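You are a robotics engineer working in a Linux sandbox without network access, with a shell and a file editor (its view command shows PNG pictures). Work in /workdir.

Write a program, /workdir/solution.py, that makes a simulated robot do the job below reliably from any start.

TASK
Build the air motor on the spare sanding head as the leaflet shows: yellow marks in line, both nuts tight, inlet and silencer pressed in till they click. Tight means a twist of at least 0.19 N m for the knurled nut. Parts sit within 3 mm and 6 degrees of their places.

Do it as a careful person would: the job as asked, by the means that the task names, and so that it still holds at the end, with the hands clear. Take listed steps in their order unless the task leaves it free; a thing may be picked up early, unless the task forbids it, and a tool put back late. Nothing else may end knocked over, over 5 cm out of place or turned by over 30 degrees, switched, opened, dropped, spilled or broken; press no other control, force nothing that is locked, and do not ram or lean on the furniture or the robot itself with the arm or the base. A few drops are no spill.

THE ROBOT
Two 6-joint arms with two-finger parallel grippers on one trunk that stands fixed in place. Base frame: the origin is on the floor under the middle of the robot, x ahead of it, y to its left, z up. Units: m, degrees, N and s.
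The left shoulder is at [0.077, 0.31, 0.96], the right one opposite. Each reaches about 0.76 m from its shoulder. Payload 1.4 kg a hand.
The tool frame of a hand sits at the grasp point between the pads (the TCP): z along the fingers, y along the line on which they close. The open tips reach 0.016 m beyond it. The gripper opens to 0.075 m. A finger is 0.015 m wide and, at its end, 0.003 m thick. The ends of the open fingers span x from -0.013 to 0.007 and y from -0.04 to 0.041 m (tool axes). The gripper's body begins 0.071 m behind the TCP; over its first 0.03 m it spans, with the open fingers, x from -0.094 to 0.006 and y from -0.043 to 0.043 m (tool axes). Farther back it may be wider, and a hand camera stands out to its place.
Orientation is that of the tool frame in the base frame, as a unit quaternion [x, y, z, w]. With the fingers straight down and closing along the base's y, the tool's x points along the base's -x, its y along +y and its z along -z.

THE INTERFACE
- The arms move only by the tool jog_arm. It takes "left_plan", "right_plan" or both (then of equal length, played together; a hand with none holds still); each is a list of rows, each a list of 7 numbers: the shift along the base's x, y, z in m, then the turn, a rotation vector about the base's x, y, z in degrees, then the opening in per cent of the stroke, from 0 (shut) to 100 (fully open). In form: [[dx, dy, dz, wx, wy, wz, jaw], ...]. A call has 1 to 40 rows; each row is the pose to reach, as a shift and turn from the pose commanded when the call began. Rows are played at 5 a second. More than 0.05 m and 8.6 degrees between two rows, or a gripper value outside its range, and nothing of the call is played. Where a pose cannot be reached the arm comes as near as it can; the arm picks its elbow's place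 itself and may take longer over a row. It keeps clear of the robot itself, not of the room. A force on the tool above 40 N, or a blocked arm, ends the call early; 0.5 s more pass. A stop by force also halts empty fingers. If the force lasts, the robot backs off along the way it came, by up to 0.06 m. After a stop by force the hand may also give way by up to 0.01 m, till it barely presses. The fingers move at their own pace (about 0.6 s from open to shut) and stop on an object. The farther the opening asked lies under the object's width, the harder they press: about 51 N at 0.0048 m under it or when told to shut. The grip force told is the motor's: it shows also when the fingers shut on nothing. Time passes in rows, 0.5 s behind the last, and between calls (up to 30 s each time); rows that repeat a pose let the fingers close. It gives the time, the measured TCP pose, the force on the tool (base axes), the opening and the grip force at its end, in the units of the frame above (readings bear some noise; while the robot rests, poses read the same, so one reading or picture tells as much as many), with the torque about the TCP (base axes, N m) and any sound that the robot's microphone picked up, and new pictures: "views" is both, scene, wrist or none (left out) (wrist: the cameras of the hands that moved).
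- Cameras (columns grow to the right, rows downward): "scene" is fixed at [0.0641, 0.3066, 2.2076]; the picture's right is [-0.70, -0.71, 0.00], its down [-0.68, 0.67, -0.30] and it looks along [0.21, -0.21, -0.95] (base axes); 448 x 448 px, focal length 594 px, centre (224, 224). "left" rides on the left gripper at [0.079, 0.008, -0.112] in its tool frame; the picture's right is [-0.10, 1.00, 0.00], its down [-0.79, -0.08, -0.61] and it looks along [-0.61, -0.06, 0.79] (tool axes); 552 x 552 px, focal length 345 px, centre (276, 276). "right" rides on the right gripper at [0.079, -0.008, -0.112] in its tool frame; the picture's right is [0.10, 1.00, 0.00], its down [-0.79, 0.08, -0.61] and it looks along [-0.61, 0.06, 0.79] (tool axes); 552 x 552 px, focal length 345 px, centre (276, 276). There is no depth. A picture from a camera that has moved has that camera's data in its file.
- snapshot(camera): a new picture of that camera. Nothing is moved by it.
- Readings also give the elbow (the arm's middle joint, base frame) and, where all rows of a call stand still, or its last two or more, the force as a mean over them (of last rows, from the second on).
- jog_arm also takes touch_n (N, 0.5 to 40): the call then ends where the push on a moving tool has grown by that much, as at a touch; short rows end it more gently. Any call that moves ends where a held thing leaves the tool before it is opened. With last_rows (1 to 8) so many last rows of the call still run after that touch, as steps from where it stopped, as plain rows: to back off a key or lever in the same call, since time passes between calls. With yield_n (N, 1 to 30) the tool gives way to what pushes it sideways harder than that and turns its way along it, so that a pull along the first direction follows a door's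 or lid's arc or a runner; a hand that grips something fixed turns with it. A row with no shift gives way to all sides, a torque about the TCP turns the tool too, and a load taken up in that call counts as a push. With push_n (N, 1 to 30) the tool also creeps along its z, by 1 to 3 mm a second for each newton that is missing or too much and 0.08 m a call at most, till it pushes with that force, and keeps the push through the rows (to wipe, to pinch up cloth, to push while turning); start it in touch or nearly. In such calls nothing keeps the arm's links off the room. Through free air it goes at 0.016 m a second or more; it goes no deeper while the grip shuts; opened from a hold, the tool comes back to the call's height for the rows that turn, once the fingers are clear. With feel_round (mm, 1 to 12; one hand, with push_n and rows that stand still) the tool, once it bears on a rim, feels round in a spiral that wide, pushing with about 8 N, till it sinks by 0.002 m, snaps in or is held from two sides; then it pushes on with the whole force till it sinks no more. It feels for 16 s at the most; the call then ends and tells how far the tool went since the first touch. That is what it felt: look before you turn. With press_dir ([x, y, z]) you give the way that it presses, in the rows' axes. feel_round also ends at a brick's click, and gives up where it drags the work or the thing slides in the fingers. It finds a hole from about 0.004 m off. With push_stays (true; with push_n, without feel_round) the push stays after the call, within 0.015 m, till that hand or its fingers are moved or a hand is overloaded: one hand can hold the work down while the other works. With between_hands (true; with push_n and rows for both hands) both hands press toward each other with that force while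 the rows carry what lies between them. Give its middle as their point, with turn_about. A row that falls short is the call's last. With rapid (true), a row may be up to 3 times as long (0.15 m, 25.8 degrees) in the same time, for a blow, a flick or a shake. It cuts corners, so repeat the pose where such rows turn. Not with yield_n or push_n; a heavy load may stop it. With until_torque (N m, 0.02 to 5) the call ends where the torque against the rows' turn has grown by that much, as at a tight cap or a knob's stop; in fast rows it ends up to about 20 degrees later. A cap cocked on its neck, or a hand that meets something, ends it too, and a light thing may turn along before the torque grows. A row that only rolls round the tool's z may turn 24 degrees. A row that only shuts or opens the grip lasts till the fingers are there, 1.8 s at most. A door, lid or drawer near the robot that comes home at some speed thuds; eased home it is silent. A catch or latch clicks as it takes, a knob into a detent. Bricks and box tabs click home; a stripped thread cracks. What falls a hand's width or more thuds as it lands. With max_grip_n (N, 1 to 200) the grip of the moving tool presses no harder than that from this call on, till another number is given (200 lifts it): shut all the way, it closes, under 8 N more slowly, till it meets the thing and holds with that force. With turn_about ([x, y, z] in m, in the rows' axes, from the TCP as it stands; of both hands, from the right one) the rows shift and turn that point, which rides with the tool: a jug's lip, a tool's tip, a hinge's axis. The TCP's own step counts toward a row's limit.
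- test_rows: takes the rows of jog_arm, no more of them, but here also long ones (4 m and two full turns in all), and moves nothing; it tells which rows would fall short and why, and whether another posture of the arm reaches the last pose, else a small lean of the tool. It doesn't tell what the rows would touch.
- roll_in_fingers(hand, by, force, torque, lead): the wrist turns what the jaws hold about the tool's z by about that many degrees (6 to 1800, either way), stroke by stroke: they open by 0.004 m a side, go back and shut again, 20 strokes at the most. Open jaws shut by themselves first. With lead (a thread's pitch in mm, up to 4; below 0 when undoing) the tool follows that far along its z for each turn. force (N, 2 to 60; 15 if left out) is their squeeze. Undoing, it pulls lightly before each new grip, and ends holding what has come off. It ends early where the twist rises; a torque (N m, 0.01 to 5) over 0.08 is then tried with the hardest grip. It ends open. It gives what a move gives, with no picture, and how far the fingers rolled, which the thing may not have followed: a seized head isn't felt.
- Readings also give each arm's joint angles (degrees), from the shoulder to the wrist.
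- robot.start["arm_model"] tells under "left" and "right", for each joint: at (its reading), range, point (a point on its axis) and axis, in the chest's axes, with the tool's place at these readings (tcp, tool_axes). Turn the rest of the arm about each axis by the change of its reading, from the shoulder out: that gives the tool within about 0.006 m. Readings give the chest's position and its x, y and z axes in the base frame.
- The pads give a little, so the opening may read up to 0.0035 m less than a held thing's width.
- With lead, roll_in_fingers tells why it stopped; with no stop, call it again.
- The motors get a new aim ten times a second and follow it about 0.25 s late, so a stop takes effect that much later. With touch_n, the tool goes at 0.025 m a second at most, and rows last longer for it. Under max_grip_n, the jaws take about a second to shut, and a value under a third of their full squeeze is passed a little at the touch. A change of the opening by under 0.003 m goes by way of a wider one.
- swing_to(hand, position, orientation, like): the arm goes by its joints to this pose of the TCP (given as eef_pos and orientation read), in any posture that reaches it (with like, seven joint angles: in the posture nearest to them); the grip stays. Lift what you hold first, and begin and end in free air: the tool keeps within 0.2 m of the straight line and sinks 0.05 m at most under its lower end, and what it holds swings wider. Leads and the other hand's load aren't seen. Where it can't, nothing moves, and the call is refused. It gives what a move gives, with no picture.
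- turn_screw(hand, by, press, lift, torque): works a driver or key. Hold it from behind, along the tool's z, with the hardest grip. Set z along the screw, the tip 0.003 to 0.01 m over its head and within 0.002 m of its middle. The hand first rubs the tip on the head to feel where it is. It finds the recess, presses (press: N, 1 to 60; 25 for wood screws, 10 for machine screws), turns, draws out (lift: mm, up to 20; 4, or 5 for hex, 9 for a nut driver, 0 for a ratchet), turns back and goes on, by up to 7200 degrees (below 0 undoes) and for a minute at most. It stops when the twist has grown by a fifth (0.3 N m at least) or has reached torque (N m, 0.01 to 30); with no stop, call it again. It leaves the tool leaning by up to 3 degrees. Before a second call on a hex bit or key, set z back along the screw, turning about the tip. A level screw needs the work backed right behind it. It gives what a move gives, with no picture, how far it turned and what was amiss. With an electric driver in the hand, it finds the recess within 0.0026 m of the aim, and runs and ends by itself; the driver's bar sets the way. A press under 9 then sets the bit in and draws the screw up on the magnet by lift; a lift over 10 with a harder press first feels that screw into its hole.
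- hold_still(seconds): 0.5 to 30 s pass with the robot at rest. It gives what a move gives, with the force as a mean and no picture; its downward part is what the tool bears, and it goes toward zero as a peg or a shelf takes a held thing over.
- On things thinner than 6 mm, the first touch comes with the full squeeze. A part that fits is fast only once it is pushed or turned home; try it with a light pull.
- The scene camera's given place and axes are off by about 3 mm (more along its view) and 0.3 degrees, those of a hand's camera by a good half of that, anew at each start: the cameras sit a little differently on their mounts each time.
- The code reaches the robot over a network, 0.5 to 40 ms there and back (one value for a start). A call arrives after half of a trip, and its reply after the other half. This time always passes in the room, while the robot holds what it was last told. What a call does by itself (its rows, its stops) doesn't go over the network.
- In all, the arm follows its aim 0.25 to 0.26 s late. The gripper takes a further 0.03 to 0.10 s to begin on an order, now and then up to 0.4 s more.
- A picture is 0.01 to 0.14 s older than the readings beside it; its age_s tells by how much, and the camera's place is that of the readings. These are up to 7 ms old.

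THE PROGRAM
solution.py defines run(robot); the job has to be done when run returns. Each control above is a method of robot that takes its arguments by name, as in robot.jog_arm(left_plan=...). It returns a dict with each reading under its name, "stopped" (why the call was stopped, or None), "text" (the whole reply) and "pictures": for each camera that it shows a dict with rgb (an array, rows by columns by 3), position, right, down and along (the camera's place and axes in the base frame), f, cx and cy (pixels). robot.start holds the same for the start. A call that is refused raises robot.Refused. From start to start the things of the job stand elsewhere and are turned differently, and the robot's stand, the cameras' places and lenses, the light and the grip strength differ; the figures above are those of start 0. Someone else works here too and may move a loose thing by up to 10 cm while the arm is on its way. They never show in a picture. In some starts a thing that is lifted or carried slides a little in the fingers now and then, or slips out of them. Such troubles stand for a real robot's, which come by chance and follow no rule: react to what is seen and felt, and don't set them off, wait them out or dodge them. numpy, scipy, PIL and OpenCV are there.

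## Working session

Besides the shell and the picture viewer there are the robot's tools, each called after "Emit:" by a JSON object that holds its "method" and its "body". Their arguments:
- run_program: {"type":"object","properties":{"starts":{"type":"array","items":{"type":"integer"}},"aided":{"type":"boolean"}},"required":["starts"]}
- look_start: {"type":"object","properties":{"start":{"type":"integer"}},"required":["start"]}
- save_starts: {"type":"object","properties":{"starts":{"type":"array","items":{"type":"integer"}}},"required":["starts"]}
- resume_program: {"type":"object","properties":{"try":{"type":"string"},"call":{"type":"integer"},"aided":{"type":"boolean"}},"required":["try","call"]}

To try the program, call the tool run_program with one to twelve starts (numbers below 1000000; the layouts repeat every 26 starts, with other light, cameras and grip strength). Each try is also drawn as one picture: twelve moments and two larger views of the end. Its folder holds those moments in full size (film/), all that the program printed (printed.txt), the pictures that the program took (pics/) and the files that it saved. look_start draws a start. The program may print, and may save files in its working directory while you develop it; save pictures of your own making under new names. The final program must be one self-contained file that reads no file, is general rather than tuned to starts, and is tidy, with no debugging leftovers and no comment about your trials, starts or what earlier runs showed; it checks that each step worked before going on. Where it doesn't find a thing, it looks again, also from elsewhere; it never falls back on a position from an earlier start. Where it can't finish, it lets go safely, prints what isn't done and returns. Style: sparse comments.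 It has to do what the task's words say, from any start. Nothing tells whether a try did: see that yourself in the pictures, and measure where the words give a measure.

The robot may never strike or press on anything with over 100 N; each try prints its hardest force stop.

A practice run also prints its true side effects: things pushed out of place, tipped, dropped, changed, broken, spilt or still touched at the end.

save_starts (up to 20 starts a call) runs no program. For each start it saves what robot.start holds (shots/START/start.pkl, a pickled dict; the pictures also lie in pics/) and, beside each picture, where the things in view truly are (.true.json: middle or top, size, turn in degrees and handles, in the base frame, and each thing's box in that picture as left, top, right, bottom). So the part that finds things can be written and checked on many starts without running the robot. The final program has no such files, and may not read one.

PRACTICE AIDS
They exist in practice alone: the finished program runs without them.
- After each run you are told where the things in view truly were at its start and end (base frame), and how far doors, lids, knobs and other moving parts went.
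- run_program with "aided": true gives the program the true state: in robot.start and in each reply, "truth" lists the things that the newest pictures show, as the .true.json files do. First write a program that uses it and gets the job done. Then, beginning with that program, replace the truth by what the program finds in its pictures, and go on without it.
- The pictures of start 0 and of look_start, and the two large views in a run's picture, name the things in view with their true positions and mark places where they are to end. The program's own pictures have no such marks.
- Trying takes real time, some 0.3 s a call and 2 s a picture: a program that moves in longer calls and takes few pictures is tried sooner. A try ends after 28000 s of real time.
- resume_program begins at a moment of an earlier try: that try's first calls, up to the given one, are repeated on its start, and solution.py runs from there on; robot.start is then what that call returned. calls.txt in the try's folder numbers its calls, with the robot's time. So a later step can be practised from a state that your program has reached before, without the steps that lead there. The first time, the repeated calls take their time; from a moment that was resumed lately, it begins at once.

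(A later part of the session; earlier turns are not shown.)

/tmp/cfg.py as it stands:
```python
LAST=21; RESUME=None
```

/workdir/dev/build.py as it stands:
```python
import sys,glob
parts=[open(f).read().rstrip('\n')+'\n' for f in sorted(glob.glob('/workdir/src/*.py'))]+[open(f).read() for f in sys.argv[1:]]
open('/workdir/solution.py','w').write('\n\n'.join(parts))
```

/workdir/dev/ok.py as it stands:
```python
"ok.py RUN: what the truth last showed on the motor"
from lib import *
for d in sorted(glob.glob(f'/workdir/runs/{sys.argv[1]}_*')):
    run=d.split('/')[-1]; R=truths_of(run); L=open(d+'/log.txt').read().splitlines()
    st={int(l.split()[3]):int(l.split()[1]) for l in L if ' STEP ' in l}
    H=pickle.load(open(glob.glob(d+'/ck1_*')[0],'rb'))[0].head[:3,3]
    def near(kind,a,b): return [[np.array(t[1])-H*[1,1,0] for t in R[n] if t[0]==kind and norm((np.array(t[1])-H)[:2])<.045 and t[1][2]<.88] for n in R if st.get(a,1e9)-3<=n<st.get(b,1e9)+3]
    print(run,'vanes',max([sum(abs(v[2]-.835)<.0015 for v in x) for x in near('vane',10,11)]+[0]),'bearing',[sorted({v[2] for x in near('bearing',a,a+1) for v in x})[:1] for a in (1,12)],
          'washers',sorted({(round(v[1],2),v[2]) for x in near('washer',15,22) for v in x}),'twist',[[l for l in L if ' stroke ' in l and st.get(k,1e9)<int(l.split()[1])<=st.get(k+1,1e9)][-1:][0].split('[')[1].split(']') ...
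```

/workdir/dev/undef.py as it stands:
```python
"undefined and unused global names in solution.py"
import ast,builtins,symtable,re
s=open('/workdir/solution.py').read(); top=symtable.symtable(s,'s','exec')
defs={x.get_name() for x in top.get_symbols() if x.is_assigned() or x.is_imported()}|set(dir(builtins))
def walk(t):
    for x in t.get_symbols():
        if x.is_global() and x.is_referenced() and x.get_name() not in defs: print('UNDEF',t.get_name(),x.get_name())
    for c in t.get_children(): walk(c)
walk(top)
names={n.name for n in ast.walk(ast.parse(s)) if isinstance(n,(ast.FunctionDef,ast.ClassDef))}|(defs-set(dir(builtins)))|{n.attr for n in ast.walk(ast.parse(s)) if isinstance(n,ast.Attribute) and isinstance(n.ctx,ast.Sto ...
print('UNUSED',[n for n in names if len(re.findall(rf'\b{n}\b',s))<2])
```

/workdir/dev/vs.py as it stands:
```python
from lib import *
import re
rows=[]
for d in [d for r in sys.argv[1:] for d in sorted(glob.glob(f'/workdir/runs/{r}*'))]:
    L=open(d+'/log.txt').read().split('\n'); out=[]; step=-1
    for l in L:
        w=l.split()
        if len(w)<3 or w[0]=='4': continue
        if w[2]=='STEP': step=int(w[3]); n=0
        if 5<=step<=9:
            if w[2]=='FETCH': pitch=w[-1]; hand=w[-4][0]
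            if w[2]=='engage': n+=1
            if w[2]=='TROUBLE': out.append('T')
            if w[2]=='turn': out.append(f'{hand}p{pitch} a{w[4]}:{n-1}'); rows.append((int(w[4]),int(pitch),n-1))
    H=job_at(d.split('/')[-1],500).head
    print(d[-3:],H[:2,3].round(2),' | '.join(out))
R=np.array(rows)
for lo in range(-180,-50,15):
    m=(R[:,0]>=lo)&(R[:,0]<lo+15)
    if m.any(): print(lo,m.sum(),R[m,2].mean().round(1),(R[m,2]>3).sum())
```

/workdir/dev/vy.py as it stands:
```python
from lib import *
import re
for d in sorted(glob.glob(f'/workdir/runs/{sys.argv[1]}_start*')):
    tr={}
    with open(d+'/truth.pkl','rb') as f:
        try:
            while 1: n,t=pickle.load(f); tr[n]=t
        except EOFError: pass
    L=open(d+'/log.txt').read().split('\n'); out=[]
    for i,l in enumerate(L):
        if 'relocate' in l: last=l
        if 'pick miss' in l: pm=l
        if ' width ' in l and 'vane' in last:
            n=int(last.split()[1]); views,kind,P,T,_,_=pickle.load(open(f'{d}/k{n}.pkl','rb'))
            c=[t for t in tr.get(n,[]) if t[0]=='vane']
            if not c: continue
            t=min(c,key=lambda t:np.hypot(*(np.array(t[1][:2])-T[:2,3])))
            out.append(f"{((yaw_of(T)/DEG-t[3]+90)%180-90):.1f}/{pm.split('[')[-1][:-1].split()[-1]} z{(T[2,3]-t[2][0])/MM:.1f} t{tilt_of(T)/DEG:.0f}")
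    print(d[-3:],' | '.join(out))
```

View /workdir/view/a.png

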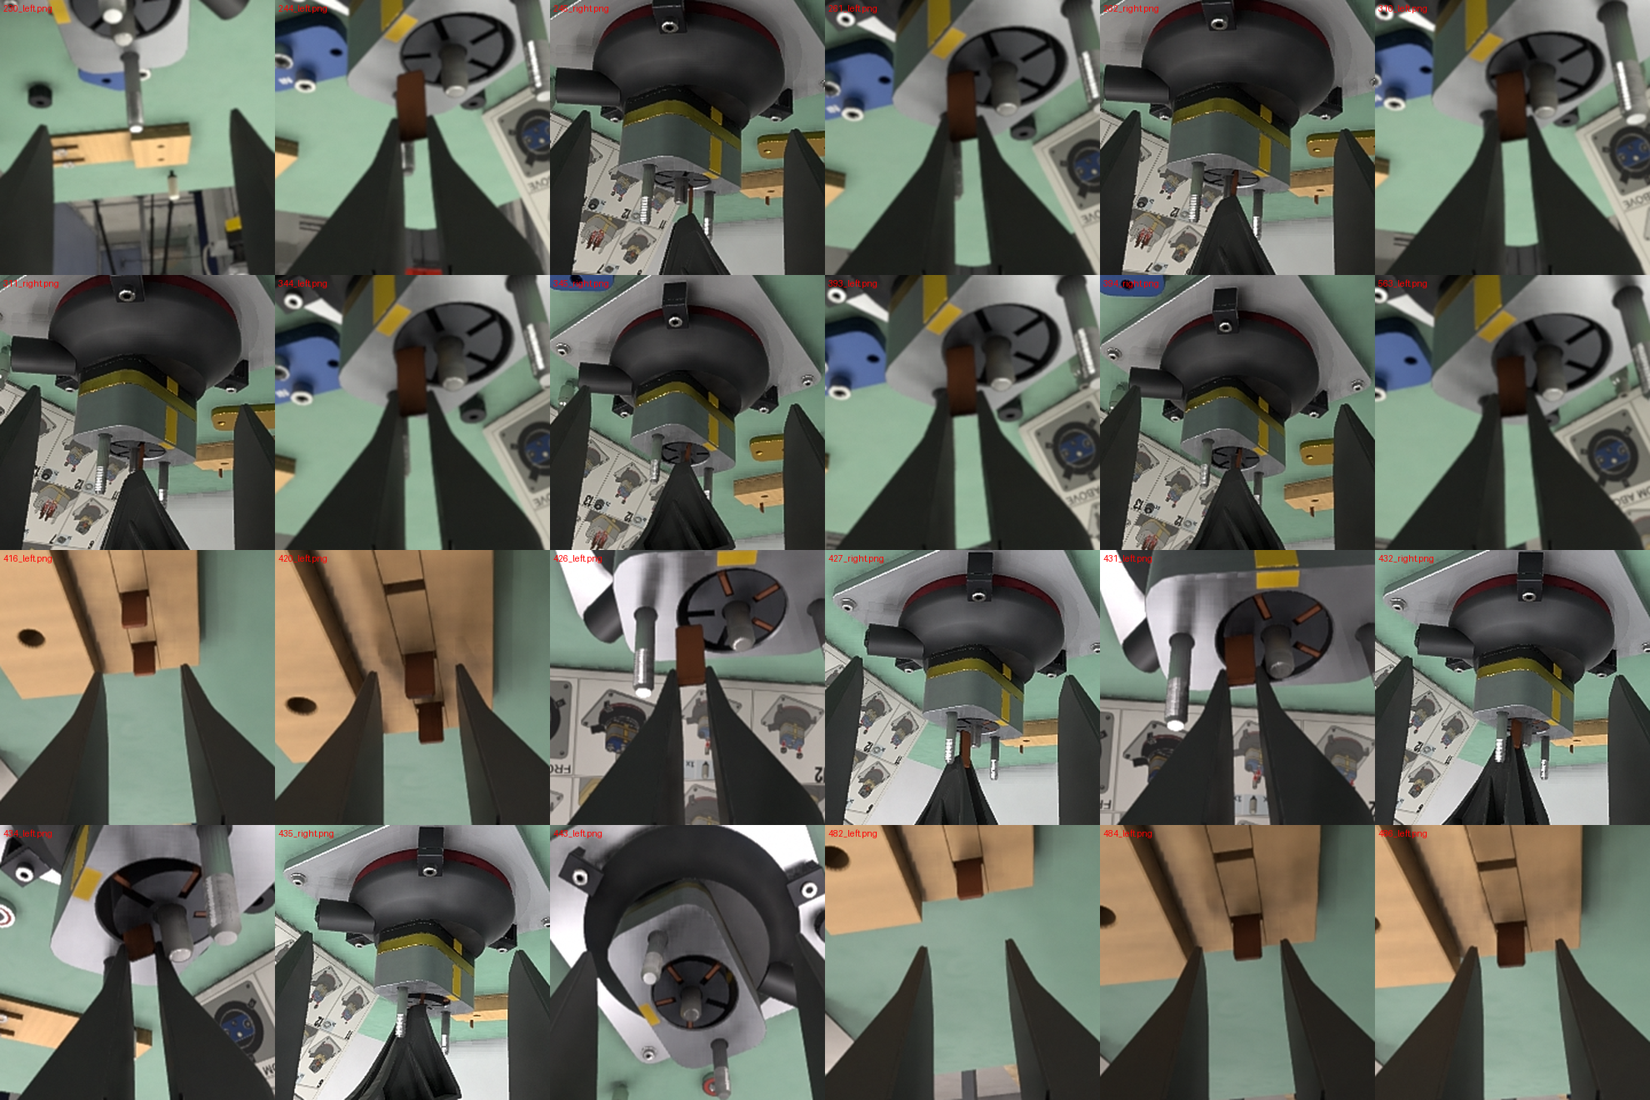

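```bash
cd /workdir; wc -l src/*; cat dev/mk.py; cat dev/final.py; df -h . | tail -1
```

```text
   182 src/a_geometry.py
   159 src/b_shapes.py
   103 src/c_parts.py
   190 src/d_vision.py
   299 src/e_arm.py
    84 src/f_head.py
   179 src/g_room.py
   217 src/gg_find.py
   101 src/h_survey.py
   132 src/i_locate.py
   200 src/j_grasps.py
    57 src/jj_rake.py
   297 src/k_hands.py
   468 src/m_job.py
    14 src/n_run.py
  2682 total
"mk.py [last step] [run-folder step] [extra.py]: builds a development solution.py"
import sys,glob,subprocess
a=[x for x in sys.argv[1:] if not x.endswith('.py')]; last=int(a[0]) if a else 99; res=None
if len(a)>1: res={int(r.split('start')[1]):((f'/workdir/runs/{r}/st'+k.split('@')[1]+'.pkl',int(k.split('@')[0])) if '@' in k else (glob.glob(f'/workdir/runs/{r}/ck{k}_*.pkl')[0],None)) for r,k in zip(a[1::2],a[2::2])}; print(*res.values())
open('/tmp/cfg.py','w').write(f'LAST={last}; RESUME={res!r}\n')
subprocess.run(['python3','/workdir/dev/build.py','/workdir/dev/harness.py','/tmp/cfg.py','/workdir/dev/main.py']+[x for x in sys.argv[1:] if x.endswith('.py')])
import glob,re
s='\n\n'.join(''.join(l for l in open(f) if not l.rstrip().endswith('#D')).rstrip('\n')+'\n' for f in sorted(glob.glob('/workdir/src/*.py')))
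compile(s,'solution.py','exec'); open('/workdir/solution.py','w').write(s); print(len(s.splitlines()),'lines')
/dev/vda        252G   40G   42G  50% /
```

```bash
cd /workdir/dev; python3 mk.py 21; python3 undef.py; wc -l ../solution.py
```

```text
UNDEF log JOB
UNDEF dump_state JOB
UNDEF run JOB
UNDEF run experiment
UNUSED ['__setstate__', '__getattr__', 'true_things', 'extra', 'KEEP']
2803 ../solution.py
```

Emit:
{"method": "run_program", "body": {"starts": [180,181,168,138], "aided": true}}

```text
start 180: the program ran to its end; ended at 1799 s after 942 calls; force stops 0; side effects: none; picture: runs/048_start180/film.png
truly, at the start (base frame, m): ball bearing middle [0.333, 0.343, 0.744], turned -176.0 degrees; ball bearing middle [0.639, -0.104, 0.744], turned 47.0 degrees; motor shaft middle [0.572, 0.429, 0.781], turned -84.0 degrees; end plate middle [0.32, 0.209, 0.745], turned -16.0 degrees; end plate middle [0.311, 0.027, 0.745], turned -76.0 degrees; rotor middle [0.478, 0.565, 0.755], turned 74.0 degrees; motor cylinder middle [0.548, 0.32, 0.755], turned 27.0 degrees; vane middle [0.463, 0.466, 0.761], turned -84.0 degrees; vane middle [0.495, 0.469, 0.761], turned -84.0 degrees; vane middle [0.527, 0.473, 0.761], turned -84.0 degrees; vane middle [0.559, 0.476, 0.761], turned -84.0 degrees; vane middle [0.591, 0.48, 0.761], turned -84.0 degrees; motor cover middle [0.352, -0.177, 0.754], turned 174.0 degrees; washer middle [0.457, -0.215, 0.757], turned -90.0 degrees; washer middle [0.457, -0.259, 0.757], turned -90.0 degrees; knurled nut middle [0.5, -0.054, 0.749], turned -129.0 degrees
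truly, at the end (base frame, m): end plate middle [0.49, 0.098, 0.855], turned 90.0 degrees; end plate middle [0.49, 0.098, 0.815], turned 90.0 degrees; motor cylinder middle [0.49, 0.098, 0.835], turned -90.0 degrees; motor cover middle [0.49, 0.098, 0.873], turned -90.0 degrees; washer middle [0.49, 0.134, 0.877], turned -51.0 degrees; knurled nut middle [0.49, 0.134, 0.886], turned -132.0 degrees; knurled nut middle [0.49, 0.062, 0.886], turned -102.0 degrees; air inlet middle [0.474, 0.097, 0.899], turned -70.0 degrees; silencer middle [0.507, 0.098, 0.901], turned -109.0 degrees; vane block middle [0.529, 0.45, 0.754], turned -84.0 degrees; parts board middle [0.525, -0.237, 0.75], turned -90.0 degrees
the plate is not where it was; trying again
real 2043 cpu 232 calls 942

start 181: the program ran to its end; ended at 1730 s after 903 calls; force stops 0; side effects: none; picture: runs/048_start181/film.png
truly, at the start (base frame, m): ball bearing middle [0.321, 0.202, 0.744], turned -24.0 degrees; ball bearing middle [0.315, -0.091, 0.744], turned -175.0 degrees; motor shaft middle [0.599, 0.278, 0.781], turned -85.0 degrees; end plate middle [0.541, 0.116, 0.745], turned -132.0 degrees; end plate middle [0.325, -0.373, 0.745], turned 170.0 degrees; rotor middle [0.696, 0.312, 0.755], turned -179.0 degrees; motor cylinder middle [0.404, 0.262, 0.755], turned -63.0 degrees; vane middle [0.491, 0.317, 0.761], turned -85.0 degrees; vane middle [0.523, 0.32, 0.761], turned -85.0 degrees; vane middle [0.555, 0.323, 0.761], turned -85.0 degrees; vane middle [0.587, 0.326, 0.761], turned -85.0 degrees; vane middle [0.619, 0.329, 0.761], turned -85.0 degrees; motor cover middle [0.515, -0.254, 0.754], turned -50.0 degrees; washer middle [0.446, -0.375, 0.757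], turned -94.0 degrees; washer middle [0.443, -0.419, 0.757], turned -94.0 degrees; knurled nut middle [0.79, -0.403, 0.749], turned -8.0 degrees
truly, at the end (base frame, m): end plate middle [0.49, -0.051, 0.855], turned -90.0 degrees; end plate middle [0.49, -0.051, 0.815], turned 90.0 degrees; motor cylinder middle [0.49, -0.051, 0.835], turned -90.0 degrees; motor cover middle [0.49, -0.052, 0.873], turned -90.0 degrees; washer middle [0.49, -0.016, 0.877], turned -70.0 degrees; knurled nut middle [0.49, -0.088, 0.886], turned 67.0 degrees; knurled nut middle [0.49, -0.016, 0.886], turned 50.0 degrees; air inlet middle [0.473, -0.052, 0.899], turned 12.0 degrees; silencer middle [0.506, -0.052, 0.901], turned 20.0 degrees; vane block middle [0.556, 0.301, 0.754], turned -85.0 degrees; parts board middle [0.512, -0.401, 0.75], turned -94.0 degrees
real 1957 cpu 165 calls 903

start 168: the program ran to its end; ended at 1669 s after 862 calls; force stops 0; side effects: none; picture: runs/048_start168/film.png
truly, at the start (base frame, m): ball bearing middle [0.292, 0.223, 0.744], turned 38.0 degrees; ball bearing middle [0.231, -0.137, 0.744], turned 124.0 degrees; motor shaft middle [0.469, 0.212, 0.781], turned -97.0 degrees; end plate middle [0.387, 0.113, 0.745], turned 159.0 degrees; end plate middle [0.36, -0.581, 0.745], turned -174.0 degrees; rotor middle [0.527, -0.092, 0.755], turned 170.0 degrees; motor cylinder middle [0.223, 0.053, 0.755], turned 127.0 degrees; vane middle [0.371, 0.273, 0.761], turned -97.0 degrees; vane middle [0.403, 0.269, 0.761], turned -97.0 degrees; vane middle [0.435, 0.265, 0.761], turned -97.0 degrees; vane middle [0.467, 0.262, 0.761], turned -97.0 degrees; vane middle [0.499, 0.258, 0.761], turned -97.0 degrees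; motor cover middle [0.377, -0.263, 0.754], turned 54.0 degrees; washer middle [0.272, -0.439, 0.757], turned -91.0 degrees; washer middle [0.271, -0.483, 0.757], turned -91.0 degrees; knurled nut middle [0.537, -0.23, 0.749], turned 94.0 degrees
truly, at the end (base frame, m): end plate middle [0.39, -0.102, 0.855], turned -90.0 degrees; end plate middle [0.39, -0.102, 0.815], turned -90.0 degrees; motor cylinder middle [0.39, -0.102, 0.835], turned -90.0 degrees; motor cover middle [0.39, -0.102, 0.873], turned -90.0 degrees; washer middle [0.39, -0.138, 0.877], turned -164.0 degrees; washer middle [0.39, -0.066, 0.877], turned -156.0 degrees; knurled nut middle [0.39, -0.138, 0.886], turned 24.0 degrees; knurled nut middle [0.39, -0.066, 0.886], turned -105.0 degrees; air inlet middle [0.374, -0.102, 0.899], turned -29.0 degrees; silencer middle [0.407, -0.102, 0.901], turned 111.0 degrees; vane block middle [0.432, 0.243, 0.754], turned -97.0 degrees; parts board middle [0.339, -0.463, 0.75], turned -91.0 degrees
the plate slipped out of the fingers; trying again
the cover slipped out of the fingers; trying again
real 1826 cpu 206 calls 862

start 138: the program ran to its end; ended at 1485 s after 766 calls; force stops 0; side effects: none; picture: runs/048_start138/film.png
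truly, at the start (base frame, m): ball bearing middle [0.27, -0.452, 0.744], turned 34.0 degrees; motor shaft middle [0.45, 0.328, 0.781], turned -89.0 degrees; end plate middle [0.214, 0.019, 0.745], turned -174.0 degrees; end plate middle [0.288, -0.172, 0.745], turned -98.0 degrees; rotor middle [0.519, 0.47, 0.755], turned -76.0 degrees; motor cylinder middle [0.412, 0.177, 0.755], turned -163.0 degrees; vane middle [0.345, 0.375, 0.761], turned -89.0 degrees; vane middle [0.377, 0.376, 0.761], turned -89.0 degrees; vane middle [0.409, 0.376, 0.761], turned -89.0 degrees; vane middle [0.441, 0.377, 0.761], turned -89.0 degrees; vane middle [0.473, 0.377, 0.761], turned -89.0 degrees; motor cover middle [0.467, -0.21, 0.754], turned 28.0 degrees; washer middle [0.351, -0.31, 0.757], turned -87.0 degrees; washer middle [0.354, -0.354, 0.757], turned -87.0 degrees; knurled nut middle [0.241, -0.087, 0.749], turned 87.0 degrees; knurled nut middle [0.593, -0.291, 0.749], turned 88.0 degrees
truly, at the end (base frame, m): end plate middle [0.39, -0.002, 0.855], turned 90.0 degrees; end plate middle [0.39, -0.002, 0.815], turned -90.0 degrees; motor cylinder middle [0.39, -0.002, 0.835], turned -90.0 degrees; motor cover middle [0.39, -0.002, 0.873], turned -90.0 degrees; washer middle [0.39, 0.034, 0.877], turned -51.0 degrees; knurled nut middle [0.39, 0.034, 0.886], turned 109.0 degrees; knurled nut middle [0.39, -0.038, 0.886], turned 82.0 degrees; air inlet middle [0.373, -0.002, 0.899], turned 135.0 degrees; silencer middle [0.406, -0.002, 0.901], turned 22.0 degrees; vane block middle [0.409, 0.353, 0.754], turned -89.0 degrees; parts board middle [0.42, -0.328, 0.75], turned -87.0 degrees
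real 1650 cpu 140 calls 766
```

```bash
cd /workdir/dev; python3 ok.py 048; python3 vy.py 048; python3 vs.py 048
```

```text
048_start138 vanes 5 bearing [[np.float64(0.806)], [np.float64(0.806)]] washers [(np.float64(-0.04), np.float64(0.877)), (np.float64(0.04), np.float64(0.877))] twist ['0.3', '0.26']
048_start168 vanes 5 bearing [[np.float64(0.806)], [np.float64(0.864)]] washers [(np.float64(-0.04), np.float64(0.877)), (np.float64(0.03), np.float64(0.877))] twist ['0.3', '0.36']
048_start180 vanes 5 bearing [[np.float64(0.806)], [np.float64(0.806)]] washers [(np.float64(-0.04), np.float64(0.877)), (np.float64(0.04), np.float64(0.877))] twist ['0.32', '0.31']
048_start181 vanes 5 bearing [[np.float64(0.806)], [np.float64(0.806)]] washers [(np.float64(-0.04), np.float64(0.877)), (np.float64(0.03), np.float64(0.877))] twist ['0.34', '0.37']
138 -0.0/-0.1 z0.4 t0 | -0.2/0. z1.6 t1 | 0.0/-0. z0.8 t0 | -0.0/-0.2 z1.7 t1 | -1.1/-0.3 z1.1 t0
168 0.5/-0. z0.6 t0 | 0.6/0.2 z0.5 t0 | 0.9/0.1 z-0.1 t0 | 0.6/0.2 z0.3 t1 | 1.0/0.2 z0.3 t0
180 1.0/-0.2 z0.6 t0 | 0.7/0.1 z0.4 t0 | 0.8/0.1 z0.6 t0 | 0.3/0.1 z-0.0 t0 | 0.8/0.1 z0.4 t0
181 0.1/-0.1 z2.4 t1 | 0.2/-0.1 z2.4 t1 | 0.3/-0. z2.2 t1 | 0.5/0. z1.3 t0 | 0.5/-0.3 z1.4 t0
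138 [ 0.39 -0.  ] lp35 a-98:1 | lp35 a-102:1 | lp35 a-101:1 | lp35 a-105:1 | lp20 a-102:1
168 [ 0.39 -0.1 ] lp30 a-140:1 | lp40 a-100:1 | lp40 a-100:1 | lp35 a-106:1 | lp35 a-101:1
180 [0.49 0.1 ] lp30 a-115:3 | lp30 a-102:1 | lp30 a-100:1 | lp30 a-102:1 | lp35 a-104:1
181 [ 0.49 -0.05] lp45 a-87:1 | lp45 a-104:1 | lp45 a-106:1 | lp45 a-103:6 | lp45 a-100:1
-150 1 1.0 0
-120 3 1.7 0
-105 15 1.3 1
-90 1 1.0 0
```

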